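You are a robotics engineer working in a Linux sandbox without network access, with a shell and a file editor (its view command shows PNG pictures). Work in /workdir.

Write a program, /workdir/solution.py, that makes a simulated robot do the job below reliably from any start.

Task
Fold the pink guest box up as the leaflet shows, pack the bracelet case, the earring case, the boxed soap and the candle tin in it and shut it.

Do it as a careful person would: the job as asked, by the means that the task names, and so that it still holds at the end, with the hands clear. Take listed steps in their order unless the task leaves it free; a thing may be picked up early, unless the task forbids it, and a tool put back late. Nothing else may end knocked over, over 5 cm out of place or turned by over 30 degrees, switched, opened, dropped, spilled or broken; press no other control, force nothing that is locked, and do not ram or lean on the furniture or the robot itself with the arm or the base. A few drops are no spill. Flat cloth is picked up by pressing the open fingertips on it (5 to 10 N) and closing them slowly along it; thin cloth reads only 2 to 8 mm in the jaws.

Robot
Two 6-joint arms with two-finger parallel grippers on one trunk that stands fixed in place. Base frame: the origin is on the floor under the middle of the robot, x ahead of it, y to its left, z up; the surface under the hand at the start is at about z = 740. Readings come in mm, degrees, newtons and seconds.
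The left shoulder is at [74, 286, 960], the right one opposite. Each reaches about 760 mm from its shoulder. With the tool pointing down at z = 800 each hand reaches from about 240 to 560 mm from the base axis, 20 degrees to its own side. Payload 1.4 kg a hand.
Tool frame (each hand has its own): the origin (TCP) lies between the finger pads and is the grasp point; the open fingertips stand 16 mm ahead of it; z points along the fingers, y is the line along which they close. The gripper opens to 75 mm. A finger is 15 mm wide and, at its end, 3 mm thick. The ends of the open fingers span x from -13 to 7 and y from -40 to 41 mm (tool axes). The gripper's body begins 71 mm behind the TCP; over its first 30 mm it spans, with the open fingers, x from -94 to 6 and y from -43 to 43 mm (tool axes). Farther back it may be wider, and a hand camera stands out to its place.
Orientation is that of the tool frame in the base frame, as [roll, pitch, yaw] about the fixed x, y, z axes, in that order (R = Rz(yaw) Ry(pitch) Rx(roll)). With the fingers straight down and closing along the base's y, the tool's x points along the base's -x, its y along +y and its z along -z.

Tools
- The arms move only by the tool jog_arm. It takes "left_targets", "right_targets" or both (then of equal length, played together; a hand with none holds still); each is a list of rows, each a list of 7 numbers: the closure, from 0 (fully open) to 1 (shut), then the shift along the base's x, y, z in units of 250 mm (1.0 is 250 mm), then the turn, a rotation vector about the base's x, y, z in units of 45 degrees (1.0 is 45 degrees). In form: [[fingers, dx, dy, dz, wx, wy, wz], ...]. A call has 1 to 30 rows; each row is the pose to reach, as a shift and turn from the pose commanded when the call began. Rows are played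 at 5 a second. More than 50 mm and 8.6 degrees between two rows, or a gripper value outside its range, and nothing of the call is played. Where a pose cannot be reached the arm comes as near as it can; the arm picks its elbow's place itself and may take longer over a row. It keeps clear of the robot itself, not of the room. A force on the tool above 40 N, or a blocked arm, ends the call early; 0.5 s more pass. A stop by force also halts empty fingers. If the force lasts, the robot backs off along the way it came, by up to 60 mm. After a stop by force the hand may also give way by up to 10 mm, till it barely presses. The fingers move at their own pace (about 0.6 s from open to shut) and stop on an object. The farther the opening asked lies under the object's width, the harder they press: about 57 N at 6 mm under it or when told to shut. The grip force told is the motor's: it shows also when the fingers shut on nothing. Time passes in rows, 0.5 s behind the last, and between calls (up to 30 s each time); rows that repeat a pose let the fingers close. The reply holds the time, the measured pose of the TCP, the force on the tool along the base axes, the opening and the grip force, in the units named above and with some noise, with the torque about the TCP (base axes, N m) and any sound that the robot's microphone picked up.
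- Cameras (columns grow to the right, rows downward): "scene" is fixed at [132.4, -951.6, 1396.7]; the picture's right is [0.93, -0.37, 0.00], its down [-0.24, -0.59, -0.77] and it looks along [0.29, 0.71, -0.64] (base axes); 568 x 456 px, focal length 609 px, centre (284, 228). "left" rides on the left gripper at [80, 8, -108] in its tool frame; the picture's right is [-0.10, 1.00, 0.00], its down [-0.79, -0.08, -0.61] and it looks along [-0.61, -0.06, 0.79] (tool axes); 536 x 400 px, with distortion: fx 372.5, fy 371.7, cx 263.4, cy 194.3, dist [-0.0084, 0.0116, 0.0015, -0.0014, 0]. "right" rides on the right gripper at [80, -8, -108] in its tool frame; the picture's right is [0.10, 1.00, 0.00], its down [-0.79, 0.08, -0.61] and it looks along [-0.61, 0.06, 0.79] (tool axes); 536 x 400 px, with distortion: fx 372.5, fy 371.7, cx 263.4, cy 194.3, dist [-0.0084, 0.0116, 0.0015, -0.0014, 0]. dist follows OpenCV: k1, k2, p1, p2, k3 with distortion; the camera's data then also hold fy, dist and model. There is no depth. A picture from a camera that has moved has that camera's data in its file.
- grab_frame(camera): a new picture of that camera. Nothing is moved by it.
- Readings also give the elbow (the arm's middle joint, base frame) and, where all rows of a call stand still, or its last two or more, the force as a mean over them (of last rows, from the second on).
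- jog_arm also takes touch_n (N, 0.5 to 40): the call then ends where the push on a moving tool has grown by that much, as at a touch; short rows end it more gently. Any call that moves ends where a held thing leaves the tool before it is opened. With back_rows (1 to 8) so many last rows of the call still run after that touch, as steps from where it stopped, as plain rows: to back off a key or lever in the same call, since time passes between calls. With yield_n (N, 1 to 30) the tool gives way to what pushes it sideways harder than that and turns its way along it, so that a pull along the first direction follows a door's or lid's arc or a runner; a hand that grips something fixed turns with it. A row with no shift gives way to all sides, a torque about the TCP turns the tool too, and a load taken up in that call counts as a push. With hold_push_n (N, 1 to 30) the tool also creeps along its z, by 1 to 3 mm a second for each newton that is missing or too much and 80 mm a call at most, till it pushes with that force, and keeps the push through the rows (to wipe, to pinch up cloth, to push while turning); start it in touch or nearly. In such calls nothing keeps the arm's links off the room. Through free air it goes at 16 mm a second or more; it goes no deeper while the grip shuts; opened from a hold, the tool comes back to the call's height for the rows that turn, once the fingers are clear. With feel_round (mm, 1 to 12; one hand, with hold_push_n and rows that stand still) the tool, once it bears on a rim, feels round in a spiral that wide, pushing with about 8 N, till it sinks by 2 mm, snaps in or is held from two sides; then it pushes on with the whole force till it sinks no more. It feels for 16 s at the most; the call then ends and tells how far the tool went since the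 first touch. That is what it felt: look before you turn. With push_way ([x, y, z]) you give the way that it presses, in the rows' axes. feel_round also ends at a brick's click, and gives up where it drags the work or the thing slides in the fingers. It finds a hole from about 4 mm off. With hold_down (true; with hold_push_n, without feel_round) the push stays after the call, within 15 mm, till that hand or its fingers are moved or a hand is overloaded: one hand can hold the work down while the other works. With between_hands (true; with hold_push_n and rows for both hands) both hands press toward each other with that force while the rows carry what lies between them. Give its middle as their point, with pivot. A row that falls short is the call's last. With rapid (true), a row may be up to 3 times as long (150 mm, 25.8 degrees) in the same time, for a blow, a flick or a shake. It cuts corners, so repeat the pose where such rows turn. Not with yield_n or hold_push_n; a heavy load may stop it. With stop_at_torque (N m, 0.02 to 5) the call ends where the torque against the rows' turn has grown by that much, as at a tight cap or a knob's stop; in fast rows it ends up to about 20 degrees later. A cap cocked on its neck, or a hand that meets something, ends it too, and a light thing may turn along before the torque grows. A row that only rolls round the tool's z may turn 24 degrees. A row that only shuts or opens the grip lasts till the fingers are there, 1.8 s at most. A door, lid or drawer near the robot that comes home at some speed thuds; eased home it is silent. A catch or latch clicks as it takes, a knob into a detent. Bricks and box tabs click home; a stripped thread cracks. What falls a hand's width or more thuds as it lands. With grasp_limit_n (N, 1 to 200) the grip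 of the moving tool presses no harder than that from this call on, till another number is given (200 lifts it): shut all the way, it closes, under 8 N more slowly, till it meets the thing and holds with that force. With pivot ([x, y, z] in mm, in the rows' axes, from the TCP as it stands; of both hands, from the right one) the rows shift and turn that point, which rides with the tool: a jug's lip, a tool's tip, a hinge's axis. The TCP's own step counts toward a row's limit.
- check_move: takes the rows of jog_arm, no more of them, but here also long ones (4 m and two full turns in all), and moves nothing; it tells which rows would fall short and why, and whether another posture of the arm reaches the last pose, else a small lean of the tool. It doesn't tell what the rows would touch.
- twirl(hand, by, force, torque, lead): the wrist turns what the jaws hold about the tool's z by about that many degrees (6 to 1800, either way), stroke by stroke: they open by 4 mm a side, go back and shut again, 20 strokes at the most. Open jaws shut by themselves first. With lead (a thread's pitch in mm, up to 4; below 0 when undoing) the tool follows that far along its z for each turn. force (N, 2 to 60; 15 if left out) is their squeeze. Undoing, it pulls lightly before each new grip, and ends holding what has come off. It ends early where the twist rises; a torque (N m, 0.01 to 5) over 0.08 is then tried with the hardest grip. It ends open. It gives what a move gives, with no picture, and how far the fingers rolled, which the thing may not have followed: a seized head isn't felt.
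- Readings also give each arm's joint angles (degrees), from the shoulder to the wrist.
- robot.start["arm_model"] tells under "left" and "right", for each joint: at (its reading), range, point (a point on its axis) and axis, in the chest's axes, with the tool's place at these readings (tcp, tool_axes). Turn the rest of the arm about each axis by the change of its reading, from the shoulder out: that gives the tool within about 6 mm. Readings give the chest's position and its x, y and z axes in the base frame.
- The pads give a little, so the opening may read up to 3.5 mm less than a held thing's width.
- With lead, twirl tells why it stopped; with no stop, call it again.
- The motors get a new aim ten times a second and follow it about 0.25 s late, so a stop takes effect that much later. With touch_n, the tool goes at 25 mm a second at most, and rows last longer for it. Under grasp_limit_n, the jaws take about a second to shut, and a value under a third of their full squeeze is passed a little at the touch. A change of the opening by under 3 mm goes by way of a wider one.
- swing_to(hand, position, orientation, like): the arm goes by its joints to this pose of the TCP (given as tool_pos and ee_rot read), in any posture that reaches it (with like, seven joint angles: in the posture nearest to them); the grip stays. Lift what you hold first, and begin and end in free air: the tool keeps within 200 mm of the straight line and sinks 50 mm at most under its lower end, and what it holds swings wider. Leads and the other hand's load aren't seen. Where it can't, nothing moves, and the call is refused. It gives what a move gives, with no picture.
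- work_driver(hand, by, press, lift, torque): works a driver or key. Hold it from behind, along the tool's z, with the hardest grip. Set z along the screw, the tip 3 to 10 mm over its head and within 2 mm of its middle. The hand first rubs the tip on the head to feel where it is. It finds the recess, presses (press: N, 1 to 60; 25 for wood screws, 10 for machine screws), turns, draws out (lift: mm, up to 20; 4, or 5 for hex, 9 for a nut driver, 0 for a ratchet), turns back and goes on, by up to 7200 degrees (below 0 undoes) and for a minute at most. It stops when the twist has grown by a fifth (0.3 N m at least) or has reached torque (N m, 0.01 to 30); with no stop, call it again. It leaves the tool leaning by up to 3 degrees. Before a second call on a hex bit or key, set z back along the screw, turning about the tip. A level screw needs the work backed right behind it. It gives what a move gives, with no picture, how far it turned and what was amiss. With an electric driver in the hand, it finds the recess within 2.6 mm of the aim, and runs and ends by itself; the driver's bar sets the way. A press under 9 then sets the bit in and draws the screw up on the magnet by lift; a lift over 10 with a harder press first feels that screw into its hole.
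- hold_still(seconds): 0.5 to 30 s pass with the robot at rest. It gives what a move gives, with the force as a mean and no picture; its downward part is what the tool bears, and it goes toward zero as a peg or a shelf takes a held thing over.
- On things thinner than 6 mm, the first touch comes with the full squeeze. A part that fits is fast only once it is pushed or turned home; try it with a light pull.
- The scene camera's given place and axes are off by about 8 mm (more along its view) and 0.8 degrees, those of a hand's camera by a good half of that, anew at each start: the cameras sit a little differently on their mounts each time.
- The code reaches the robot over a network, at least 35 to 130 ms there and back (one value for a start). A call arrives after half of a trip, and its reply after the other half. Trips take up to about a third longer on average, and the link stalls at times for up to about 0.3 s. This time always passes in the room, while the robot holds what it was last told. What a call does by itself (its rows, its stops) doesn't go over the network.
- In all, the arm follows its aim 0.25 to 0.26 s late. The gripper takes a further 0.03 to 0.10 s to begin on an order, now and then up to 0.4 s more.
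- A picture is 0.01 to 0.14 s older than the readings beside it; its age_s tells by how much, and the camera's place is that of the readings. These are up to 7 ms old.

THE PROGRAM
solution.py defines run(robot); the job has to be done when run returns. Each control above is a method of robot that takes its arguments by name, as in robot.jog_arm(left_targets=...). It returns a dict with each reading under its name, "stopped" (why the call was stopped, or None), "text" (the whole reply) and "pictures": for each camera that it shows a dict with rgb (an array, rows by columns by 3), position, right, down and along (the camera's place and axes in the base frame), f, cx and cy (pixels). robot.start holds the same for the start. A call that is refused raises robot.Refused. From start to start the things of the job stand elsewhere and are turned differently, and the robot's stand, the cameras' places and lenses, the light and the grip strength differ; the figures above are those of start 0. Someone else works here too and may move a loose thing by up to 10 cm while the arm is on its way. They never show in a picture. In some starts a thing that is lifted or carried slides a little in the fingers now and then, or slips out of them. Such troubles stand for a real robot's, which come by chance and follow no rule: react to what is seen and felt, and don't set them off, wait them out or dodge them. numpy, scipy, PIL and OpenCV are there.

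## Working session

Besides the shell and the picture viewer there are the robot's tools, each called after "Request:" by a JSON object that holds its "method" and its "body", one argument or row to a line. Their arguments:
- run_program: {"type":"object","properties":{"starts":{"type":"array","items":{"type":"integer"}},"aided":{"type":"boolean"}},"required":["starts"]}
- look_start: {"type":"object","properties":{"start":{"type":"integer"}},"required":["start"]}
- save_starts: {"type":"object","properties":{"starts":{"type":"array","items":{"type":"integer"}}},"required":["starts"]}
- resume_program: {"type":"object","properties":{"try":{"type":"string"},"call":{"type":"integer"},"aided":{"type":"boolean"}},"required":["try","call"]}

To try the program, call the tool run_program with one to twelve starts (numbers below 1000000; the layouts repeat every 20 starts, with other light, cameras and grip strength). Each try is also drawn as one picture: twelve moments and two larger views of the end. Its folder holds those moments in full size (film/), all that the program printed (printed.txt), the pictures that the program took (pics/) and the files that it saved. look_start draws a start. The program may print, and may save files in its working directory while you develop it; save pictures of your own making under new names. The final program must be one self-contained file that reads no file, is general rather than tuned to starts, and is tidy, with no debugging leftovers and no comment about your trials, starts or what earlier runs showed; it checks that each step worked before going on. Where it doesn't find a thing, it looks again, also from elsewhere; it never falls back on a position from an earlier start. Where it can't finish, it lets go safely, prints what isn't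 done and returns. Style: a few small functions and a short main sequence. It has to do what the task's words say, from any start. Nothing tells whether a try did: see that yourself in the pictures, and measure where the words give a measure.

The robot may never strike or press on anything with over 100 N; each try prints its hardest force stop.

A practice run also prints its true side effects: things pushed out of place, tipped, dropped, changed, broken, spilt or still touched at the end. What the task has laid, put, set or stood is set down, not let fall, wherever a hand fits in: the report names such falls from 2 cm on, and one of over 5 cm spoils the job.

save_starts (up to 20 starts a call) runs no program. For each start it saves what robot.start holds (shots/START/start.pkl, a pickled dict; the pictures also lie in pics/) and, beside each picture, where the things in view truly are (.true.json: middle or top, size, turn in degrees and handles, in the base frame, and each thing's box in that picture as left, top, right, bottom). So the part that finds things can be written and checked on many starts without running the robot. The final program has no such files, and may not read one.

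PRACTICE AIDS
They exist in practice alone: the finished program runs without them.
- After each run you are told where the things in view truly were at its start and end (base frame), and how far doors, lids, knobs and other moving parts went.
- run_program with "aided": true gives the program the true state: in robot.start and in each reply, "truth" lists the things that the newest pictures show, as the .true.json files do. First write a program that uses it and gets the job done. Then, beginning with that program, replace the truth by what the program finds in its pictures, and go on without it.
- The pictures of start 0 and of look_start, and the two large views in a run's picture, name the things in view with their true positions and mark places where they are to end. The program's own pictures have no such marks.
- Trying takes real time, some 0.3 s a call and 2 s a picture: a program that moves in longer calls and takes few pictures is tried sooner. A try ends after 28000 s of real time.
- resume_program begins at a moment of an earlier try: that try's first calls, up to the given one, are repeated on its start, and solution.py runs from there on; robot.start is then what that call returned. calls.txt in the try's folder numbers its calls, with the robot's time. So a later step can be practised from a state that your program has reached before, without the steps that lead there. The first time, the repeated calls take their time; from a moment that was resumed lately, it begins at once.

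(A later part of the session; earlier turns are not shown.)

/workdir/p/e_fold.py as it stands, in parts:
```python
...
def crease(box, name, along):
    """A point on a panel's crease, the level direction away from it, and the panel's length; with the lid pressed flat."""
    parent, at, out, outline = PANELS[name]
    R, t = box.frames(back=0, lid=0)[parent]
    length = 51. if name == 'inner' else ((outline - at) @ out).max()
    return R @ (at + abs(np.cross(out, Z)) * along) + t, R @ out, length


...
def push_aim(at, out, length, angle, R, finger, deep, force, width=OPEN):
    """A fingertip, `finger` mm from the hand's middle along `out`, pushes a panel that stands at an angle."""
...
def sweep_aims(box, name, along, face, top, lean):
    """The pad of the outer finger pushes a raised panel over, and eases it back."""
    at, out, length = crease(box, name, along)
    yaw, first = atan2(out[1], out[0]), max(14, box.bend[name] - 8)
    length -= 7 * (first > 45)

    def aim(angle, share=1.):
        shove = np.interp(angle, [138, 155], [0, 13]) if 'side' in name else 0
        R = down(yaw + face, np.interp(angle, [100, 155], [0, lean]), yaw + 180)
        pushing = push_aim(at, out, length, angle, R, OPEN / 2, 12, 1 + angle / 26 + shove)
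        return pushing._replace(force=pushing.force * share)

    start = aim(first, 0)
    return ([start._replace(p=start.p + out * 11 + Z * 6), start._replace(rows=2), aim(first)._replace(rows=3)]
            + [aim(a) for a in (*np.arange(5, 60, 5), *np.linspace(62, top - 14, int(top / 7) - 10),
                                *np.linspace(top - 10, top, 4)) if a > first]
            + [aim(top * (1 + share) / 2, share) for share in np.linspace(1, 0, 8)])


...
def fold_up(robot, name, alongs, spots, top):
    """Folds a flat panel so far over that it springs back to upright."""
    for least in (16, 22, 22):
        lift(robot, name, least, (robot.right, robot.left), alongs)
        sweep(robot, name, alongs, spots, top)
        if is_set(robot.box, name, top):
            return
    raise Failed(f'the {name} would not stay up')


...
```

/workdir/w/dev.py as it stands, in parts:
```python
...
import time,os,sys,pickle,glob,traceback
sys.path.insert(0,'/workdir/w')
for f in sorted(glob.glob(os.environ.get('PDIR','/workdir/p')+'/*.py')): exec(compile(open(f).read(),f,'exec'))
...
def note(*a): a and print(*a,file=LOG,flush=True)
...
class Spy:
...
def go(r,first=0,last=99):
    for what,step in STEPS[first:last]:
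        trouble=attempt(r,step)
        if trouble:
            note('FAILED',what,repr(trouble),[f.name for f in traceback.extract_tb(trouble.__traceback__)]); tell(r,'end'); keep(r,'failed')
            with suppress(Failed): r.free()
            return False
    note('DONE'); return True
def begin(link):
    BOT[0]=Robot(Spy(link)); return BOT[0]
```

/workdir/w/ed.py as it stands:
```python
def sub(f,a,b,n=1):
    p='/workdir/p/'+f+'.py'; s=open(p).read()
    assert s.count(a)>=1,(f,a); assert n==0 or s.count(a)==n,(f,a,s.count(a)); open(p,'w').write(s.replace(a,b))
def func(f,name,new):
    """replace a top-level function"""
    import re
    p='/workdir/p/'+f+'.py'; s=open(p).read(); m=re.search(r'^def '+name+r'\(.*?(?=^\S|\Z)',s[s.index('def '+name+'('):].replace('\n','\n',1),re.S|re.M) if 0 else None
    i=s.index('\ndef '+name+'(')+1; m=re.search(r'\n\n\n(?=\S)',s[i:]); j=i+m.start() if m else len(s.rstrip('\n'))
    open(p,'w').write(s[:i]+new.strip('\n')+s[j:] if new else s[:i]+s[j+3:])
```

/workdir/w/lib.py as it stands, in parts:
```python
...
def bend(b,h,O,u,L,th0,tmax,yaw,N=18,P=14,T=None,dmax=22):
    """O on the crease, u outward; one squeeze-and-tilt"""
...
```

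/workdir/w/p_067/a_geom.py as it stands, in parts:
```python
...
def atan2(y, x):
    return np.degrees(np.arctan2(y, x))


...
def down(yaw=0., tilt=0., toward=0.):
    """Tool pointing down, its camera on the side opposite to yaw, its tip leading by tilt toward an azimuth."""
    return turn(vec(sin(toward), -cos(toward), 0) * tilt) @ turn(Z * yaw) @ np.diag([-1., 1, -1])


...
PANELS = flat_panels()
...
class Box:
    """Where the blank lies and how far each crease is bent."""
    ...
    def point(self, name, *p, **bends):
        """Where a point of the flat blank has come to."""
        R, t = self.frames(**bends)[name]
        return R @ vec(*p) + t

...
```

```bash
cd /workdir; for s in 180 198; do echo "=== $s"; sed -n '/KEPT fold_front /,$p' runs/069_start$s/log.txt | cut -c1-170 | head -75; done
```

```text
=== 180
KEPT fold_front 299 580.4 cpu 51
bring [352.2 -78.2] [63.  47.3  0. ] 0
in the way bracelet case
    fit bracelet [ 95. 279.  11.] 0.72 0.91 err [-0.7 -1.5  3.3] -0 tilt 5/0
   home [-1.9 -1.8  0. ] [ 2.1 -0.5  0.5]
306 at [-85. 104.] -0  T=88 I=91 | l [ 94. 279.  10.] off [1. 1. 3.] w 64 g 0 f [-2.  0.  0.]
307 shut [-85. 104.] -0   | l [ 93. 278.   7.] off [0. 1. 0.] w 39 g 26 f [1. 0. 0.]
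    fit bracelet [-73. 302.  79.] 0.62 0.96 err [ 1.5  0.9 -2.7] 0 tilt 2/0
   seat [-3.9 -0.4 -0.2]
   home [-2.  -2.5  0. ] [-0.8 -0.1 -3. ]
312 down [-85. 104.] -0   | l [-86. 302.   5.] off [ 0.  4. -3.] w 39 g 26 f [-1.  2.  2.]
    fit bracelet [-83. 301.   8.] 0.69 1.05 err [ 0.3  1.6 -0.1] 1 tilt 5/0
322 see [-22. 153.] -0.3 q0.82 err [-1.7 -0.2] -0.2 Sf=91/90 Sn=91/90 own 0.82/0.94
   closing 62 6.1
327 edge [-21. 152.] -0   | r [ -24. -181.   -1.] off [-0. -3.  0.] w 62 g 13 f [ 2. -2. 19.]
329 held [-21. 152.] -0  P=7 | r [ -23. -158.    4.] off [ 0. 20.  5.] w 13 g 0 f [ 4.  2. 13.]
334 see [-20. 154.] -0.1 q0.71 err [0.5 2. ] -0.1 P=5/7 B=0/0 own 0.71/0.98
337 edge [-21. 151.] -0   | r [ -22. -181.   -1.] off [-1. -3.  0.] w 63 g 13 f [-1.  0. 18.]
339 held [-21. 151.] -0  P=12 | r [ -21. -157.    4.] off [-0. 20.  5.] w 11 g 0 f [ 4.  3. 15.]
344 see [-20. 151.] -0.4 q0.86 err [1.  0.2] -0.4 P=12/12 B=-0/0 own 0.86/0.97
347 edge [-20. 149.] -0   | r [ -21. -182.   -1.] off [ 0. -3.  0.] w 63 g 10 f [ 6. -0. 18.]
349 held [-21. 159.] -0  P=43 | r [ -22. -175.   12.] off [ 0.  4. 14.] w 41 g 17 f [ 2. -0. 15.]
355 see [-21. 160.] -0.1 q0.85 err [-0.7  0.2] -0.1 P=20/21 B=-0/0 own 0.85/0.98
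   hold [ -0. -25.   0.] 20 56
   press [ 2.5  4.8 -2.9]
359 under [-21. 160.] -0  P=29 | r [ -14. -177.   19.] off [ 1. -6. -3.] w 20 g 0 f [ 1. -3. -3.]
360 pinch [-21. 160.] -0  P=40 | r [ -14. -178.   15.] off [ 1. -0.  1.] w 2 g 29 f [-1. -0.  1.]
362 up [-21. 159.] -0  B=88 P=9 | r [-14.  84. 248.] off [ 0. -5. -1.] w 2 g 28 f [ -8.  -8. -12.]
365 flat [-21. 159.] -0  B=2 L=-2 P=40 | r [ -15. -179.   13.] off [ 0. -1. -1.] w 2 g 29 f [-1. -0.  3.]
366 left [-21. 159.] -0  B=5 P=24 | r [ -36. -194.   41.] off [-1.  3. -3.] w 20 g 0 f [-0.  1. -0.]
371 see [-18. 160.] -0.4 q0.62 err [2.2 1.4] -0.4 B=11/8 L=-2/-2 P=30/24 own 0.62/0.46
KEPT fold_back 371 740.1 cpu 64
374 edge [-21. 158.] -0 5 L=0 | r [ 74. -86.  -2.] off [-0. -0. -0.] w 60 g 15 f [ 6.  2. 19.]
376 held [-21. 158.] -0 5 Wf=6 | r [ 47. -86.   1.] off [-28.   0.   2.] w 9 g 0 f [-1.  0. 17.]
381 see [-22. 157.] -0.8 q0.74 err [-1.3 -1.4] -0.8 Wf=5/6 B=5/5 own 0.74/0.95
384 edge [-21. 158.] -0 4  | r [ 71. -87.  -2.] off [ 2.  2. -0.] w 65 g 15 f [ 0.  1. 20.]
386 held [-21. 158.] -0 4 Wf=12 | r [ 44. -90.  -0.] off [-25.  -1.   1.] w 6 g 0 f [ 1.  1. 12.]
391 see [-20. 163.] -0.5 q0.79 err [0.8 4.4] 0.6 Wf=14/12 B=3/4 own 0.79/0.69
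   sweep right [  97.8 -245.9    3.5] 0 [ -0.4 -50.    0. ] 0.0
   press [ 1.1  7.6 -2.4]
396 top [-24. 157.] -4  B=0 Wf=94 | r [  4. -84.  10.] off [15. -2. -2.] w 75 g 0 f [ 5. -1.  4.]
403 see [-25. 157.] -4.9 q0.77 err [0.1 1.8] 0.2 Wf=56/54 B=7/7 own 0.77/0.91
   sweep right [  60.1 -251.    21.4] 0 [ -4.3 -49.8   0. ] 0.0
   press [ 2.7  5.4 -3.1]
407 top [-26. 156.] -5   | r [ -6. -94.   5.] off [22. -5. -5.] w 75 g 0 f [ 6. -3.  2.]
414 see [-33. 157.] -8.6 q0.84 err [-1.7  1. ] 0.4 Wf=53/55 B=7/7 own 0.84/0.93
   sweep right [  45.2 -254.7   19.9] 0 [ -7.5 -49.4   0. ] 0.0
   press [ 0.9  7.6 -2.7]
418 top [-33. 155.] -10   | r [-32. -95.   6.] off [20. -6. -4.] w 75 g 0 f [ 5. -5.  1.]
425 see [-37. 155.] -13.3 q0.86 err [ 0.5 -0.7] -0.3 Wf=58/55 B=7/7 own 0.86/0.94
RETRY Failed('the far wing would not stay up') ['attempt', 'fold_wings_and_flap', 'fold_up']
425 retry [-38. 155.] -13  B=7 Wf=55 
434 see [-37. 154.] -13.7 q0.91 err [ 1.1 -1.2] -0.6 Wf=56/55 B=7/7 own 0.91/0.94
bring [397.9 -31.4] [0. 0. 0.] 14
441 see [-35. 156.] -1.1 q0.93 err [ 0.6 -0.5] -0.0 Sf=91/90 Sn=91/90 own 0.93/0.96
   sweep right [  77.1 -246.5   21.1] 0 [ -0.9 -50.    0. ] 0.0
   press [-0.2  5.3 -2.8]
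445 top [-37. 156.] -2  B=1 Wf=95 | r [ -0. -95.   5.] off [21. -5. -5.] w 75 g 0 f [ 6. -3.  2.]
452 see [-44. 157.] -4.7 q0.76 err [-2.6  0.4] 0.4 Wf=54/55 B=8/7 own 0.76/0.89
   sweep right [  62.1 -250.9   20.4] 0 [ -4.1 -49.8   0. ] 0.0
   press [ 2.8  7.2 -3.7]
456 top [-43. 156.] -6  L=-2 | r [-25. -95.   7.] off [21. -6. -3.] w 75 g 0 f [ 7. -4.  1.]
463 see [-48. 156.] -9.3 q0.92 err [-0.4  0.1] -0.3 Wf=58/55 B=8/7 own 0.92/0.94
   sweep right [  39.9 -254.8   22. ] 0 [ -8.1 -49.3   0. ] 0.0
   press [ 0.4  7.9 -2.7]
467 top [-49. 156.] -10   | r [-48. -96.   7.] off [21. -7. -3.] w 75 g 0 f [ 6. -4.  1.]
474 see [-53. 159.] -13.0 q0.82 err [0.6 2.5] 0.1 Wf=57/56 B=7/7 own 0.82/0.91
RETRY Failed('the far wing would not stay up') ['attempt', 'fold_wings_and_flap', 'fold_up']
474 retry [-54. 156.] -13  B=7 
483 see [-53. 156.] -13.1 q0.88 err [0.3 0. ] -0.0 Wf=57/56 B=7/7 own 0.88/0.97
bring [381.3 -29.2] [0. 0. 0.] 13
490 see [-54. 155.] -1.1 q0.60 err [-1.9 -0.1] -0.0 Sf=92/90 Sn=90/90 own 0.60/0.38 0.60/0.38 0.59/0.54
   sweep right [  76.3 -246.5   21.7] 0 [ -0.9 -50.    0. ] 0.0
   press [ 1.1  7.  -2.8]
494 top [-53. 154.] -2  B=2 | r [-16. -95.   7.] off [23. -5. -3.] w 75 g 0 f [ 7. -3.  1.]
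=== 198
KEPT fold_front 272 528.0 cpu 49
bring [381.5 -42.3] [34.2 11.3  0. ] 0
279 see [-32.  32.] 0.4 q0.70 err [0.2 2.8] 0.4 Sf=91/90 Sn=91/90 own 0.70/0.82
283 edge [-32.  28.] -0  T=88 I=91 | r [ -30. -302.   -1.] off [-0. -3.  0.] w 66 g 9 f [ 1. -1. 18.]
285 held [-32.  28.] -0  P=3 | r [ -29. -281.    6.] off [ 0. 18.  8.] w 22 g 0 f [ 0.  0. 12.]
290 see [-32.  27.] 0.4 q0.65 err [-0.4 -0.8] 0.4 P=2/3 B=0/0 own 0.65/0.95
293 edge [-32.  26.] -0   | r [ -30. -306.   -1.] off [ 1. -2.  0.] w 62 g 11 f [ 4. -3. 19.]
295 held [-32.  32.] -0  P=20 | r [ -29. -289.    4.] off [ 1. 15.  6.] w 15 g 0 f [ 2.  0. 12.]
300 see [-34.  34.] 0.4 q0.83 err [-2.4  2.3] 0.5 P=21/20 B=-0/0 own 0.83/0.85
   hold [  0.2 -25.    0. ] 20 56
   press [-2.2  2.  -5.4]
304 under [-32.  32.] -0  P=24 | r [ -23. -304.   20.] off [ 2. -8. -2.] w 20 g 0 f [ 2. -2. -1.]
305 pinch [-32.  32.] -0  P=39 | r [ -23. -303.   17.] off [ 2. -0.  3.] w 2 g 27 f [-1.  1.  0.]
307 up [-33.  31.] -0  B=88 P=8 | r [-24. -42. 248.] off [ 3. -5. -1.] w 2 g 27 f [ 5.  2. -5.]
310 flat [-33.  31.] -0  B=2 P=40 | r [ -26. -305.   15.] off [-1. -2.  0.] w 2 g 27 f [-2.  0.  5.]
311 left [-33.  31.] -0  B=6 P=22 | r [ -46. -319.   40.] off [-1.  4. -4.] w 20 g 0 f [-2.  3. -1.]
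316 see [-34.  31.] 0.2 q0.80 err [-0.7  0.3] 0.3 B=10/9 L=-2/-1 P=20/22 own 0.80/0.77
KEPT fold_back 316 631.8 cpu 57
319 edge [-33.  31.] -0 5  | r [  63. -211.   -2.] off [ 0.  3. -1.] w 60 g 15 f [ 4.  1. 17.]
321 held [-32.  30.] -0 5 Wf=6 | r [  33. -216.   -1.] off [-29.  -2.   0.] w 0 g 31 f [-4.  1. 16.]
326 see [-33.  30.] -0.2 q0.91 err [-1.2 -1.1] -0.2 Wf=5/6 B=4/4 own 0.91/0.95
329 edge [-32.  30.] -0 3 B=3 | r [  62. -216.   -2.] off [ 2. -0. -1.] w 63 g 9 f [ 4.  1. 18.]
331 held [-32.  30.] -0 3 Wf=14 | r [  39. -218.    4.] off [-22.  -2.   5.] w 19 g 0 f [-1.  1. 15.]
336 see [-33.  30.] -0.1 q0.86 err [-0.6 -0.1] -0.0 Wf=14/14 B=3/3 own 0.86/0.92
339 edge [-32.  30.] -0 3  | r [  62. -212.   -2.] off [ 1.  3. -1.] w 60 g 9 f [ 7.  1. 17.]
341 held [-35.  33.] -2 2 B=2 Wf=41 | r [  54. -214.   10.] off [-8.  1. 12.] w 41 g 15 f [ 0. -0. 16.]
347 see [-36.  33.] -2.0 q0.72 err [-0.8 -0. ] 0.1 Wf=20/22 B=2/1 own 0.72/0.94
   sweep right [  91.5 -248.3    3.5] 0 [ -1.7 -50.    0. ] 0.0
   press [-3.5  3.1 -4.7]
352 top [-35.  32.] -2  Wf=166 | r [ -32. -214.    7.] off [ 1. -1. -5.] w 75 g 2 f [ 4. -0.  4.]
359 see [-37.  33.] -2.3 q0.92 err [-1.9  0.7] -0.3 Wf=100/98 B=2/1 own 0.92/0.96
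362 edge [-35.  32.] -2  Wf=98 | r [-143. -208.   -1.] off [-1.  1.  0.] w 62 g 15 f [-4.  0. 21.]
364 held [-36.  32.] -3  Wn=17 | r [-120. -206.    4.] off [22.  2.  6.] w 16 g 0 f [ 6. -0. 12.]
369 see [-37.  35.] -2.7 q0.67 err [-1.3  2.9] 0.3 Wn=19/17 B=2/0 own 0.67/0.64
   sweep right [-111.3 -240.     3.5] 0 [ -2.3 -49.9   0. ] 0.0
   press [-2.8  2.4 -4.9]
374 top [-35.  33.] -1  Wn=91 | r [ -85. -210.    5.] off [-24.  -1.  -8.] w 75 g 0 f [-3.  0.  4.]
381 see [-34.  32.] 0.4 q0.79 err [-1.2  0. ] -0.6 Wn=53/51 B=7/7 own 0.79/0.88
   sweep right [ -81.  -245.6   20. ] 0 [  0.4 -50.    0. ] 0.0
   press [-5.4  2.8 -5.1]
385 top [-33.  32.] 1   | r [ -73. -215.    4.] off [-22.  -2.  -6.] w 75 g 0 f [-6. -0.  5.]
392 see [-29.  30.] 3.9 q0.94 err [-0.4 -0.7] -0.1 Wn=54/52 B=7/7 own 0.94/0.96
   sweep right [ -66.  -250.    20.1] 0 [  3.4 -49.9   0. ] 0.0
   press [-3.4  1.6 -4.8]
396 top [-28.  31.] 4   | r [ -54. -220.    4.] off [-23.  -4.  -6.] w 75 g 1 f [-5. -1.  6.]
403 see [-25.  33.] 7.1 q0.58 err [-1.4  1.5] 0.2 Wn=56/52 B=8/7 own 0.58/0.53 0.58/0.53 0.58/0.53
RETRY Failed('the near wing would not stay up') ['attempt', 'fold_wings_and_flap', 'fold_up']
403 retry [-24.  31.] 7  B=7 
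412 see [-26.  30.] 7.3 q0.88 err [-1.5 -1.1] 0.3 Wn=54/52 B=8/7 own 0.88/0.88
bring [421.5 -31.3] [0. 0. 0.] -7
419 see [-26.  32.] 0.2 q0.93 err [0.2 1.7] -0.8 Sf=92/90 Sn=90/90 own 0.93/0.98
   sweep right [ -81.5 -245.3   20.5] 0 [  0.2 -50.    0. ] 0.0
   press [-4.3  4.8 -5.7]
423 top [-25.  29.] 1  B=0 | r [ -66. -215.    4.] off [-22.  -2.  -6.] w 75 g 2 f [-8. -0.  5.]
430 see [-21.  28.] 3.7 q0.84 err [-0.1 -1.2] -0.2 Wn=55/53 B=8/7 own 0.84/0.94
   sweep right [ -65.7 -249.8   20.9] 0 [  3.3 -49.9   0. ] 0.0
   press [-2.5  3.2 -5.5]
434 top [-21.  29.] 5   | r [ -45. -223.    4.] off [-22.  -5.  -6.] w 75 g 0 f [-5.  0.  4.]
441 see [-17.  31.] 7.2 q0.79 err [-0.3  2.1] 0.3 Wn=55/53 B=7/7 own 0.79/0.84
   sweep right [ -50.4 -253.4   20.8] 0 [  6.3 -49.6   0. ] 0.0
   press [-3.5  4.3 -5.1]
445 top [-17.  28.] 8   | r [ -27. -221.    4.] off [-22.  -7.  -6.] w 75 g 2 f [-8. -2.  7.]
452 see [-11.  30.] 10.0 q0.84 err [1.6 1.4] -1.0 Wn=55/53 B=8/7 own 0.84/0.93
RETRY Failed('the near wing would not stay up') ['attempt', 'fold_wings_and_flap', 'fold_up']
452 retry [-13.  29.] 11   
461 see [-14.  29.] 10.6 q0.92 err [-0.8  0.1] -0.4 Wn=55/53 B=7/7 own 0.92/0.90
bring [433.3 -33.1] [-17.3   0.6   0. ] -11
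468 see [-32.  31.] -0.0 q0.86 err [-0.2  0.6] 0.0 Sf=91/90 Sn=90/90 own 0.86/0.89
   sweep right [ -82.2 -245.    20.6] 0 [ -0. -50.   0.] 0.0
   press [-4.4  4.2 -5.1]
472 top [-31.  31.] 1   | r [ -73. -216.    3.] off [-22.  -2.  -6.] w 75 g 0 f [-7. -0.  5.]
479 see [-27.  29.] 3.2 q0.92 err [ 1.3 -0.6] 0.3 Wn=55/53 B=8/7 own 0.38/0.03 0.92/0.91
   sweep right [ -68.2 -249.2   20.6] 0 [  2.8 -49.9   0. ] 0.0
   press [-3.1  2.7 -5.5]
483 top [-27.  30.] 4   | r [ -55. -221.    4.] off [-24.  -5.  -6.] w 75 g 2 f [-6. -1.  4.]
```

```bash
cd /workdir; for s in 181 183 185 187 190 192 194 196; do echo "=== $s"; sed -n '/KEPT fold_front /,/KEPT raise_lid/p' runs/069_start$s/log.txt | grep -E " top | see |RETRY|KEPT|sweep| up |!" | sed -E 's/ own .*//; s/ q0\.[0-9]+ err \[[^]]*\] [-0-9.]+//' | cut -c1-130 ; done
```

```text
=== 181
KEPT fold_front 281 544.5 cpu 50
288 see [ 40. 102.] 0.0 Sf=90/90 Sn=91/90
299 see [42. 99.] -0.0 P=10/10 B=0/0
310 see [ 41. 109.] 0.1 P=20/19 B=0/0
317 up [ 41. 108.] 0  B=86 P=8 | r [ 45.  31. 249.] off [ 1. -7.  2.] w 2 g 27 f [-4. -6. -9.]
326 see [ 41. 108.] 0.0 B=6/5 L=-2/-2 P=22/24
KEPT fold_back 326 656.7 cpu 58
336 see [ 43. 108.] -0.3 Wf=19/18 B=5/4
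   sweep right [  98.8 -245.5    3.5] 0 [ -0.2 -50.    0. ] 0.0
341 top [ 40. 107.] -1  B=0 Wf=172 | r [  51. -139.    5.] off [-3. -2. -7.] w 75 g 1 f [4. 0. 5.]
348 see [ 40. 110.] -0.6 Wf=103/101 B=2/1
358 see [ 38. 109.] -0.7 Wn=4/6 B=2/1
369 see [ 38. 110.] -0.9 Wn=23/21 B=2/0
   sweep right [-103.6 -243.4    4.1] 0 [ -0.8 -50.    0. ] 0.0
374 top [ 39. 108.] 0  Wn=164 | r [  26. -137.   10.] off [ 4. -3. -3.] w 75 g 0 f [-2. -1.  4.]
381 see [ 40. 111.] -0.3 Wn=97/96 B=2/1
   sweep right [  -1.5 -336.3    3.7] 0 [ -0.2 -50.    0. ] 0.0
385 top [ 39. 109.] 0  L=-2 Wn=96 P=123 | r [  38. -154.   31.] off [-0.  2. -1.] w 75 g 1 f [ 2. -4.  0.]
392 see [ 40. 109.] -0.2 P=73/71 B=2/2
KEPT fold_wings_and_flap 392 819.2 cpu 71
397 up [ 39. 109.] 0  B=82 L=0 Wn=90 P=71 | r [-42.  29. 153.] off [ 0. -5. -1.] w 3 g 14 f [3. 4. 1.]
404 see [ 39. 107.] -0.3 B=26/26 L=-1/-1
KEPT raise_lid 404 859.7 cpu 73
=== 183
KEPT fold_front 283 517.2 cpu 52
290 see [ 81. 141.] -2.1 Sf=91/89 Sn=90/90
301 see [ 79. 137.] -2.2 P=7/6 B=0/0
312 see [ 80. 147.] -2.1 P=21/19 B=-0/0
319 up [ 80. 146.] -3  B=88 P=9 | r [ 83.  71. 244.] off [ 2. -5. -3.] w 2 g 29 f [ -7.  -8. -13.]
328 see [ 78. 147.] -2.6 B=6/6 L=-1/-2 P=24/23
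KEPT fold_back 328 624.9 cpu 64
338 see [ 78. 149.] -2.5 Wn=3/0 B=3/4
349 see [ 77. 148.] -2.3 Wn=6/4 B=1/2
359 see [ 79. 148.] -2.8 Wn=10/10 B=1/2
369 see [ 79. 149.] -2.1 Wn=24/22 B=1/1
   sweep right [-108.2 -241.3    5.3] 0 [ -1.8 -50.    0. ] 0.0
373 top [ 80. 147.] -2  B=0 Wn=151 Wf=5 | r [ 57. -97.  11.] off [-1. -2. -1.] w 75 g 0 f [-4.  0.  4.]
380 see [ 78. 149.] -1.6 Wn=86/88 B=2/1
382 see [ 79. 150.] -1.5 Wn=89/88 B=1/1
389 see [ 40. 145.] 0.3 Sf=92/90 Sn=90/90
399 see [ 39. 146.] 0.6 Wf=9/7 B=0/1
409 see [ 39. 148.] -0.6 Wf=20/22 B=1/0
   sweep right [  97.3 -246.1    3.5] 0 [ -0.3 -25.    0. ] 0.0
414 top [ 40. 147.] -1  Wf=156 | r [ 49. -98.   8.] off [ 1. -1. -4.] w 75 g 1 f [ 3. -1.  4.]
421 see [ 39. 148.] -1.2 Wf=91/91 B=0/1
428 see [ 86. 150.] 0.3 Sf=92/90 Sn=91/90
   sweep right [   1.8 -336.     4.9] 0 [  0.3 -50.    0. ] 0.0
433 top [ 88. 148.] 0  B=2 Wf=91 P=124 | r [  87. -111.   29.] off [-0.  6. -3.] w 75 g 0 f [-2. -3.  2.]
440 see [ 86. 148.] 0.7 P=75/71 B=1/2
KEPT fold_wings_and_flap 440 889.9 cpu 93
445 up [ 88. 148.] 0  L=-4 Wn=89 P=71 | r [  6.  66. 148.] off [ 1. -6. -5.] w 3 g 14 f [-2. -7. -4.]
452 see [ 84. 148.] 0.6 B=28/29 L=-0/-1
KEPT raise_lid 452 926.7 cpu 94
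=== 185
KEPT fold_front 314 594.9 cpu 57
321 see [-17. 159.] -0.3 Sf=89/89 Sn=91/90
332 see [-16. 157.] -0.4 P=5/5 B=0/0
344 see [-17. 167.] -0.2 P=17/20 B=-0/0
351 up [-16. 166.] -1  B=87 P=8 | r [ -9.  91. 249.] off [ 5. -5.  1.] w 2 g 24 f [ 2. -2. -4.]
360 see [-14. 167.] -0.5 B=9/6 L=-2/-2 P=22/23
362 see [-14. 167.] -0.7 B=9/6 L=-2/-2 P=25/23
KEPT fold_back 362 712.3 cpu 81
372 see [-17. 170.] -0.3 Wf=2/3 B=5/5
382 see [-14. 166.] -0.6 Wf=13/12 B=4/4
392 see [-18. 168.] -2.3 Wf=24/22 B=2/2
   sweep right [  89.7 -248.8    4.7] 0 [ -2. -50.   0.] 0.0
396 top [-17. 166.] -3  B=0 Wf=162 | r [-15. -79.   8.] off [ 1. -2. -4.] w 75 g 0 f [ 3. -0.  4.]
403 see [-19. 167.] -2.8 Wf=95/94 B=1/1
413 see [-17. 169.] -2.9 Wn=7/5 B=1/0
423 see [-19. 169.] -2.7 Wn=24/21 B=1/0
   sweep right [-111.1 -240.     5.1] 0 [ -2.4 -49.9   0. ] 0.0
427 top [-16. 167.] -3  Wn=162 | r [-39. -77.  10.] off [ 3. -1. -2.] w 75 g 1 f [-7.  0.  5.]
434 see [-17. 169.] -2.2 Wn=95/94 B=2/1
   sweep right [ -13.1 -335.4    6.1] 0 [ -2. -50.   0.] 0.0
438 top [-16. 167.] -3  B=2 Wn=94 P=124 | r [-26. -94.  30.] off [ 1.  3. -2.] w 75 g 1 f [ 1. -4.  0.]
445 see [-16. 168.] -2.3 P=73/71 B=1/2
KEPT fold_wings_and_flap 445 919.8 cpu 97
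450 up [-16. 167.] -3  Wn=90 P=71 | r [-101.   94.  150.] off [ 1. -2. -4.] w 3 g 14 f [-5. -8. -4.]
457 see [-19. 165.] -2.7 B=28/28 L=-0/-1
KEPT raise_lid 457 955.1 cpu 99
=== 187
KEPT fold_front 287 573.6 cpu 54
294 see [-10.  95.] -0.4 Sf=89/90 Sn=93/90
301 see [-19.  89.] -0.3 Sf=91/90 Sn=91/90
312 see [-17.  89.] -0.4 P=7/7 B=0/0
322 see [-19.  95.] 0.0 P=19/20 B=0/0
329 up [-19.  93.] -1  B=87 P=8 | r [-15.  18. 247.] off [ 1. -6. -0.] w 3 g 22 f [ -8.  -7. -11.]
338 see [-20.  94.] 0.2 B=6/6 L=-2/-2 P=20/21
KEPT fold_back 338 698.1 cpu 65
348 see [-19.  95.] -0.3 Wf=-1/0 B=4/4
359 see [-19.  91.] 0.3 Wf=-0/0 B=3/3
369 see [-18.  93.] 0.2 Wf=6/6 B=3/2
379 see [-19.  93.] 0.4 Wf=9/10 B=2/2
389 see [-20.  93.] -0.4 Wf=22/24 B=1/1
   sweep right [  98.4 -245.6    3.5] 0 [ -0.3 -50.    0. ] 0.0
394 top [-19.  93.] -2  Wf=160 | r [  -8. -149.    7.] off [ 2.  2. -5.] w 75 g 0 f [ 3. -0.  3.]
401 see [-20.  93.] -1.0 Wf=94/94 B=1/1
411 see [-21.  93.] -1.6 Wn=9/6 B=1/0
421 see [-20.  96.] -1.8 Wn=12/9 B=2/0
432 see [-20.  97.] -0.8 Wn=23/21 B=2/0
   sweep right [-103.2 -243.6    4.3] 0 [ -0.7 -50.    0. ] 0.0
436 top [-18.  93.] -1  Wn=161 | r [ -31. -150.   10.] off [ 4. -2. -2.] w 75 g 0 f [-2. -1.  4.]
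443 see [-19.  93.] -0.5 Wn=93/94 B=2/1
   sweep right [  -3.  -336.3    3.7] 0 [ -0.4 -50.    0. ] 0.0
447 top [-18.  93.] -1  Wn=94 P=122 | r [ -21. -169.   29.] off [ 0.  4. -3.] w 75 g 1 f [ 1. -4.  0.]
454 see [-19.  94.] -0.2 P=73/70 B=2/2
KEPT fold_wings_and_flap 454 973.3 cpu 86
459 up [-18.  93.] -1  L=-2 Wn=89 P=70 | r [-100.   15.  150.] off [ 1. -4. -4.] w 3 g 14 f [ 4.  1. -1.]
466 see [-18.  91.] -0.8 B=29/28 L=-1/-1
KEPT raise_lid 466 1012.4 cpu 87
=== 190
KEPT fold_front 275 534.8 cpu 47
286 see [-36.  -2.] 0.9 P=9/9 B=0/0
297 see [-39.  10.] 1.2 P=20/20 B=0/0
304 up [-37.   9.] 2  B=87 P=9 | r [-31. -66. 246.] off [ 0. -6. -3.] w 2 g 27 f [-4. -6. -9.]
313 see [-35.   9.] 0.4 B=6/5 L=-2/-2 P=27/24
KEPT fold_back 313 624.6 cpu 54
323 see [-37.  11.] 0.9 Wf=0/1 B=4/4
333 see [-32.  12.] 0.9 Wf=13/12 B=4/3
335 see [-33.  12.] 0.9 Wf=10/12 B=4/3
346 see [-41.  12.] -0.7 Wf=23/21 B=2/1
   sweep right [  96.9 -246.2    4.1] 0 [ -0.6 -50.    0. ] 0.0
351 top [-39.  11.] -1  B=0 Wf=163 | r [ -33. -235.    7.] off [-1. -2. -5.] w 74 g 1 f [2. 0. 4.]
358 see [-38.  11.] -1.7 Wf=98/96 B=1/1
368 see [-41.  14.] -2.5 Wn=14/12 B=2/0
379 see [-37.  17.] -0.6 Wn=23/20 B=2/0
   sweep right [-102.5 -243.9    4.3] 0 [ -0.6 -50.    0. ] 0.0
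384 top [-36.  15.] 1  Wn=160 | r [ -47. -228.   11.] off [ 4. -0. -1.] w 75 g 0 f [-1. -0.  4.]
391 see [-40.  16.] 0.6 Wn=94/94 B=2/1
   sweep right [   3.8 -335.1    7.7] 0 [  0.6 -50.    0. ] 0.0
395 top [-36.  15.] 1  B=2 Wn=94 P=122 | r [ -36. -247.   32.] off [ 1.  3. -0.] w 75 g 1 f [-2. -4.  1.]
402 see [-34.  13.] 0.1 P=72/70 B=2/2
KEPT fold_wings_and_flap 402 840.8 cpu 76
407 up [-36.  15.] 1  B=82 L=-2 Wn=91 P=70 | r [-118.  -70.  151.] off [-2. -7. -3.] w 3 g 14 f [-5. -8. -4.]
414 see [-36.  12.] -0.5 B=29/25 L=-2/-1
KEPT raise_lid 414 876.2 cpu 81
=== 192
KEPT fold_front 284 555.8 cpu 56
295 see [-95.  37.] -1.8 P=9/12 B=0/0
305 see [-95.  39.] -2.1 P=8/12 B=1/0
315 see [-96.  44.] -1.7 P=22/23 B=0/0
322 up [-99.  41.] -2  B=89 P=8 | r [-95. -32. 239.] off [-1. -5. -8.] w 2 g 31 f [ -4.  -7. -13.]
331 see [-97.  41.] -2.5 B=10/8 L=-2/-2 P=24/23
KEPT fold_back 331 660.6 cpu 70
341 see [-96.  40.] -2.3 Wf=7/8 B=6/5
352 see [-98.  43.] -5.0 Wf=23/22 B=4/3
   sweep right [  78.3 -252.7    4. ] 0 [ -4.3 -49.8   0. ] 0.0
357 top [-99.  41.] -5  B=0 Wf=163 | r [-109. -205.    9.] off [-2. -2. -3.] w 75 g 0 f [ 3. -1.  3.]
364 see [-97.  38.] -5.6 Wf=98/96 B=1/1
371 see [-70.  41.] -0.5 Sf=90/89 Sn=90/90
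381 see [-70.  43.] -0.5 Wn=9/8 B=1/0
391 see [-71.  44.] -0.5 Wn=22/19 B=1/0
   sweep right [-102.2 -244.1    3.6] 0 [ -0.5 -50.    0. ] 0.0
396 top [-69.  43.] -0  Wn=163 | r [ -80. -203.   11.] off [ 5. -1. -1.] w 75 g 0 f [-1.  0.  4.]
403 see [-70.  44.] 0.1 Wn=96/96 B=2/1
   sweep right [   0.8 -336.     4.9] 0 [  0.1 -50.    0. ] 0.0
407 top [-69.  43.] -0  Wn=96 P=124 | r [ -68. -220.   30.] off [ 1.  3. -2.] w 75 g 2 f [ 1. -3.  0.]
414 see [-68.  42.] -0.1 P=72/71 B=2/1
KEPT fold_wings_and_flap 414 865.1 cpu 86
419 up [-69.  43.] -0  Wn=91 P=71 | r [-149.  -37.  152.] off [ 1. -4. -2.] w 3 g 13 f [ 7.  2. -1.]
426 see [-69.  38.] -0.3 B=29/27 L=-2/-1
KEPT raise_lid 426 901.5 cpu 88
=== 194
KEPT fold_front 292 549.9 cpu 54
299 see [-31.  27.] 0.2 Sf=92/90 Sn=91/90
310 see [-32.  23.] 0.1 P=8/6 B=-0/0
322 see [-31.  34.] 0.5 P=15/19 B=1/0
329 up [-32.  32.] 0  B=87 P=8 | r [-24. -43. 248.] off [ 3. -6.  1.] w 2 g 17 f [ 0. -3. -6.]
338 see [-30.  33.] -0.1 B=9/8 L=-2/-2 P=23/22
KEPT fold_back 338 657.8 cpu 64
348 see [-32.  30.] -0.1 Wf=107/0 B=4/4
   sweep right [  51.2 -245.1   32.3] 0 [ -0.1 -50.    0. ] 0.0
352 top [-31.  32.] -1  B=0 | r [ -50. -219.    4.] off [-36.  -5.  -5.] w 75 g 0 f [0. 0. 8.]
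359 see [-31.  30.] -0.4 Wf=-1/0 B=2/1
369 see [-33.  32.] -0.3 Wf=-2/1 B=1/0
379 see [-33.  32.] 0.3 Wf=8/9 B=1/0
389 see [-35.  33.] -0.4 Wf=21/22 B=1/0
   sweep right [  98.1 -245.8    3.5] 0 [ -0.4 -50.    0. ] 0.0
394 top [-32.  31.] -1  Wf=172 | r [ -31. -214.    5.] off [-7. -1. -7.] w 75 g 0 f [ 3. -0.  4.]
401 see [-32.  29.] -0.8 Wf=103/101 B=1/1
411 see [-33.  32.] -1.1 Wn=7/3 B=2/0
421 see [-34.  33.] -0.5 Wn=22/19 B=1/0
   sweep right [-102.1 -244.1    3.5] 0 [ -0.4 -50.    0. ] 0.0
426 top [-31.  32.] 0  Wn=158 | r [ -45. -215.   10.] off [ 2. -3. -2.] w 74 g 0 f [-3. -0.  5.]
433 see [-31.  28.] 0.3 Wn=93/93 B=1/1
   sweep right [   1.6 -336.     4.8] 0 [  0.2 -50.    0. ] 0.0
437 top [-31.  32.] 0  B=2 Wn=93 P=117 | r [ -29. -235.   30.] off [ 0.  4. -2.] w 75 g 2 f [ 1. -3.  1.]
444 see [-31.  31.] 0.1 P=68/67 B=3/2
KEPT fold_wings_and_flap 444 906.8 cpu 85
449 up [-31.  32.] 0  Wn=90 P=67 | r [-112.  -50.  152.] off [ 0. -6. -2.] w 2 g 19 f [-5. -8. -4.]
456 see [-33.  31.] 0.2 B=24/25 L=1/-1
KEPT raise_lid 456 942.5 cpu 86
=== 196
KEPT fold_front 277 525.5 cpu 59
288 see [-53.  -7.] 0.9 P=9/7 B=0/0
299 see [-56.   4.] 1.2 P=19/19 B=0/0
306 up [-54.   4.] 0  B=88 P=8 | r [-46. -72. 245.] off [ 1. -5. -4.] w 2 g 28 f [ -6. -11. -14.]
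315 see [-52.   0.] 0.3 B=8/8 L=-2/-2 P=25/23
KEPT fold_back 315 612.9 cpu 66
325 see [-55.   1.] 0.2 Wf=5/6 B=5/4
335 see [-52.   4.] 0.1 Wf=17/16 B=4/4
   sweep right [ 100.5 -244.8    3.5] 0 [  0.1 -50.    0. ] 0.0
340 top [-54.   2.] -1  B=0 Wf=168 | r [ -46. -245.    5.] off [-6. -4. -7.] w 75 g 0 f [ 2. -2.  4.]
347 see [-53.   1.] -0.6 Wf=102/98 B=2/1
358 see [-52.   0.] -0.7 Wn=11/12 B=2/0
369 see [-48.   5.] 1.5 Wn=19/20 B=2/0
   sweep right [ -93.6 -247.5    3.5] 0 [  1.3 -50.    0. ] 0.0
374 top [-52.   4.] 2  Wn=161 | r [ -56. -240.    8.] off [-3. -0. -4.] w 75 g 0 f [-3. -0.  3.]
381 see [-48.   6.] 1.4 Wn=97/94 B=4/1
   sweep right [   8.3 -335.7    5.7] 0 [  1.2 -50.    0. ] 0.0
385 top [-52.   4.] 2  B=2 Wn=94 P=124 | r [ -43. -256.   30.] off [-2.  4. -2.] w 75 g 0 f [ 0. -3.  0.]
392 see [-53.   4.] 1.7 P=73/72 B=1/1
KEPT fold_wings_and_flap 392 795.5 cpu 82
397 up [-52.   4.] 2  L=-9 Wn=90 | r [-131.  -78.  151.] off [ 2. -4. -3.] w 3 g 13 f [6. 6. 1.]
404 see [-52.   3.] 1.8 B=37/36 L=-2/-1
KEPT raise_lid 404 834.4 cpu 85
```

```bash
cd /workdir; grep -n "def point" -A8 p/a_geom.py; grep -n "PANELS" -B1 -A22 p/a_geom.py | sed -n 1,50p; python3 - <<'E'
import sys; sys.path.insert(0,'/workdir/w')
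from ed import *
sub('e_fold','''    """The pad of the outer finger pushes a raised panel over, and eases it back."""
    at, out, length = crease(box, name, along)
    yaw, first = atan2(out[1], out[0]), max(14, box.bend[name] - 8)
    length -= 7 * (first > 45)
''','''    """The pad of the outer finger pushes a raised panel over, and eases it back.  A lid that is afloat is pressed down."""
    at, out, length = crease(box, name, along)
    yaw, first = atan2(out[1], out[0]), max(14, box.bend[name] - 8)
    afloat = max(box.point(name, *PANELS[name][1])[2] - at[2] - 3, 0)
    length -= 7 * (first > 45 and afloat < 5)
''')
sub('e_fold','''        pushing = push_aim(at, out, length, angle, R, OPEN / 2, 12, 1 + angle / 26 + shove)
''','''        hinge = at + Z * np.interp(angle, [95, 125], [afloat, 0])
        pushing = push_aim(hinge, out, length, angle, R, OPEN / 2, 12, 1 + angle / 26 + shove)
''')
sub('e_fold','''    for least in (16, 22, 22):''','''    for least in (22 if 'wing' in name else 16, 22, 22):''')
E
cat > /tmp/t.py <<'E'
import sys; sys.path.insert(0,'/workdir/w')
from dev import *
b=Box()
for B,L in((0,0),(2,-2),(5,-2),(8,-2)):
    b.bend.update(back=B,lid=L); b.bend['far wing']=55; b.bend['far side']=55
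    print(B,[round(b.point(n,*PANELS[n][1])[2]-crease(b,n,0)[0][2],1) for n in('far wing','near wing','flap','far side')],crease(b,'far wing',0)[2])
for a in sweep_aims(b,'far wing',0,90,160,0): print(a.p,a.force)
E
cd /tmp; python3 t.py
```

```text
140:    def point(self, name, *p, **bends):
141-        """Where a point of the flat blank has come to."""
142-        R, t = self.frames(**bends)[name]
143-        return R @ vec(*p) + t
144-
145-    def rims(self, names=PANELS, **bends):
146-        """Points along the edges of some panels."""
147-        frames, points = self.frames(**bends), []
148-        for name in names:
98-
99:PANELS = flat_panels()
100-CARD = 3.
101-
102-
103-def family(name):
104-    """A panel and all that hang on it."""
105:    return [name] + [member for child in PANELS if PANELS[child][0] == name for member in family(child)]
106-
107-
108-class Box:
109-    """Where the blank lies and how far each crease is bent."""
110-
111-    def __init__(self):
112-        self.at = np.zeros(3)
113-        self.yaw = 0.
114:        self.bend = dict.fromkeys(PANELS, 0.)
115-
116-    def state(self, names):
117-        return vec(*self.at[:2], self.yaw, *(self.bend[name] for name in names))
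118-
119-    def varied(self, state, names):
120-        """The box at another place and yaw, and with other bends of the named creases."""
121-        box = Box()
122-        box.at, box.yaw, box.bend = vec(*state[:2], 0), state[2], {**self.bend, **dict(zip(names, state[3:]))}
123-        return box
124-
125-    def way(self, *v):
126-        return turn(Z * self.yaw) @ vec(*v)
127-
128-    def place(self, *p):
129-        return self.at + self.way(*p)
130-
131-    def frames(self, **bends):
132-        """name: (R, t) that carry each panel from the flat blank to the world."""
133-        bend, frames = {**self.bend, **bends}, {None: (turn(Z * self.yaw), self.at)}
134:        for name, (parent, at, out, _) in PANELS.items():
135-            R, t = frames[parent]
136-            fold, hinge = turn(vec(out[1], -out[0], 0) * bend[name]), at - Z * CARD / 2
137-            frames[name] = R @ fold, t + R @ (hinge - fold @ hinge)
138-        return frames
139-
140-    def point(self, name, *p, **bends):
141-        """Where a point of the flat blank has come to."""
142-        R, t = self.frames(**bends)[name]
143-        return R @ vec(*p) + t
144-
145:    def rims(self, names=PANELS, **bends):
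146-        """Points along the edges of some panels."""
147-        frames, points = self.frames(**bends), []
0 [np.float64(-0.6), np.float64(0.0), np.float64(0.0), np.float64(-0.6)] 45.599999999999994
2 [np.float64(1.2), np.float64(1.9), np.float64(1.9), np.float64(-0.6)] 45.599999999999994
5 [np.float64(9.2), np.float64(9.9), np.float64(13.7), np.float64(-0.6)] 45.599999999999994
8 [np.float64(17.2), np.float64(17.9), np.float64(25.5), np.float64(-0.6)] 45.599999999999994
[  86.8 -245.    40.1] [-0.  0. -0.]
[  75.8 -245.    34.1] [-0.  0. -0.]
[  75.8 -245.    34.1] [-4.6  0.  -0.8]
[  74.  -245.    35.7] [-4.5  0.  -0.8]
[  70.9 -245.    38.1] [-4.3  0.  -0.8]
[  66.1 -245.    41. ] [-4.2  0.  -0.7]
[  60.6 -245.    43.5] [-4.2  0.  -0.6]
[  54.6 -245.    45.6] [-4.2  0.  -0.6]
[  49.  -245.    46.9] [-4.3  0.  -0.6]
[  43.8 -245.    47.5] [-4.5 -0.  -0.7]
[  39.1 -245.    45. ] [-4.8 -0.  -0.9]
[  35.  -245.    40.8] [-4.9 -0.  -1.6]
[  30.8 -245.    35.8] [-4.9 -0.  -2.3]
[  26.5 -245.    30.1] [-4.8 -0.  -3.1]
[  22.6 -245.    26.5] [-4.6 -0.  -3.9]
[  19.1 -245.    23.3] [-4.2 -0.  -4.7]
[  16.  -245.    19.7] [-3.7 -0.  -5.5]
[  14.6 -245.    17.6] [-3.4 -0.  -5.9]
[  13.6 -245.    15.8] [-3.1 -0.  -6.2]
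[  12.6 -245.    14. ] [-2.8 -0.  -6.5]
[  11.8 -245.    12.1] [-2.4 -0.  -6.7]
[  11.8 -245.    12.1] [-2.4 -0.  -6.7]
[  15.1 -245.    18.3] [-3.  -0.  -4.9]
[  19.6 -245.    23.8] [-3.  -0.  -3.3]
[  25.1 -245.    28.3] [-2.7 -0.  -1.9]
[  31.4 -245.    36.6] [-2.1 -0.  -1. ]
[  37.6 -245.    43.6] [-1.4 -0.  -0.3]
[  44.5 -245.    47.4] [-0.6 -0.  -0.1]
[  52.6 -245.    46.1] [-0.  0. -0.]
```

```bash
cd /workdir; cat > solution.py <<'E'
import sys; sys.path.insert(0,'/workdir/w')
import dev
class Late(BaseException): pass
take=dev.Spy.take
def guarded(s,o):
    if o.get('t',0)>1120: raise Late
    return take(s,o)
dev.Spy.take=guarded
lift=dev.lift; N=[0]
def low(robot,name,least,*a):
    if 'wing' in name and not N[0]: N[0]=1; least=12
    return lift(robot,name,least,*a)
dev.lift=low
def run(link):
    try: dev.go(dev.begin(link),0,8)
    except Late: dev.note('LATE')
E
(LAST=9 python3 w/dry.py 18 > /tmp/d0.txt 2>&1 &) ; LAST=9 python3 w/dry.py 3 2>&1 | grep -E "TIGHT|DONE|FAIL|RETRY|Error"; sleep 2; grep -E "TIGHT|DONE|FAIL|RETRY|Error" /tmp/d0.txt
```

```text
TIGHT ['fold_sides', 'fold_up', 'sweep', 'park', 'fly'] left [ 26. -10.  39.  10.]
  DONE 
TIGHT ['fold_sides', 'fold_up', 'sweep', 'park', 'fly'] left [ 13. -23.  39.  34.]
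  DONE 
```

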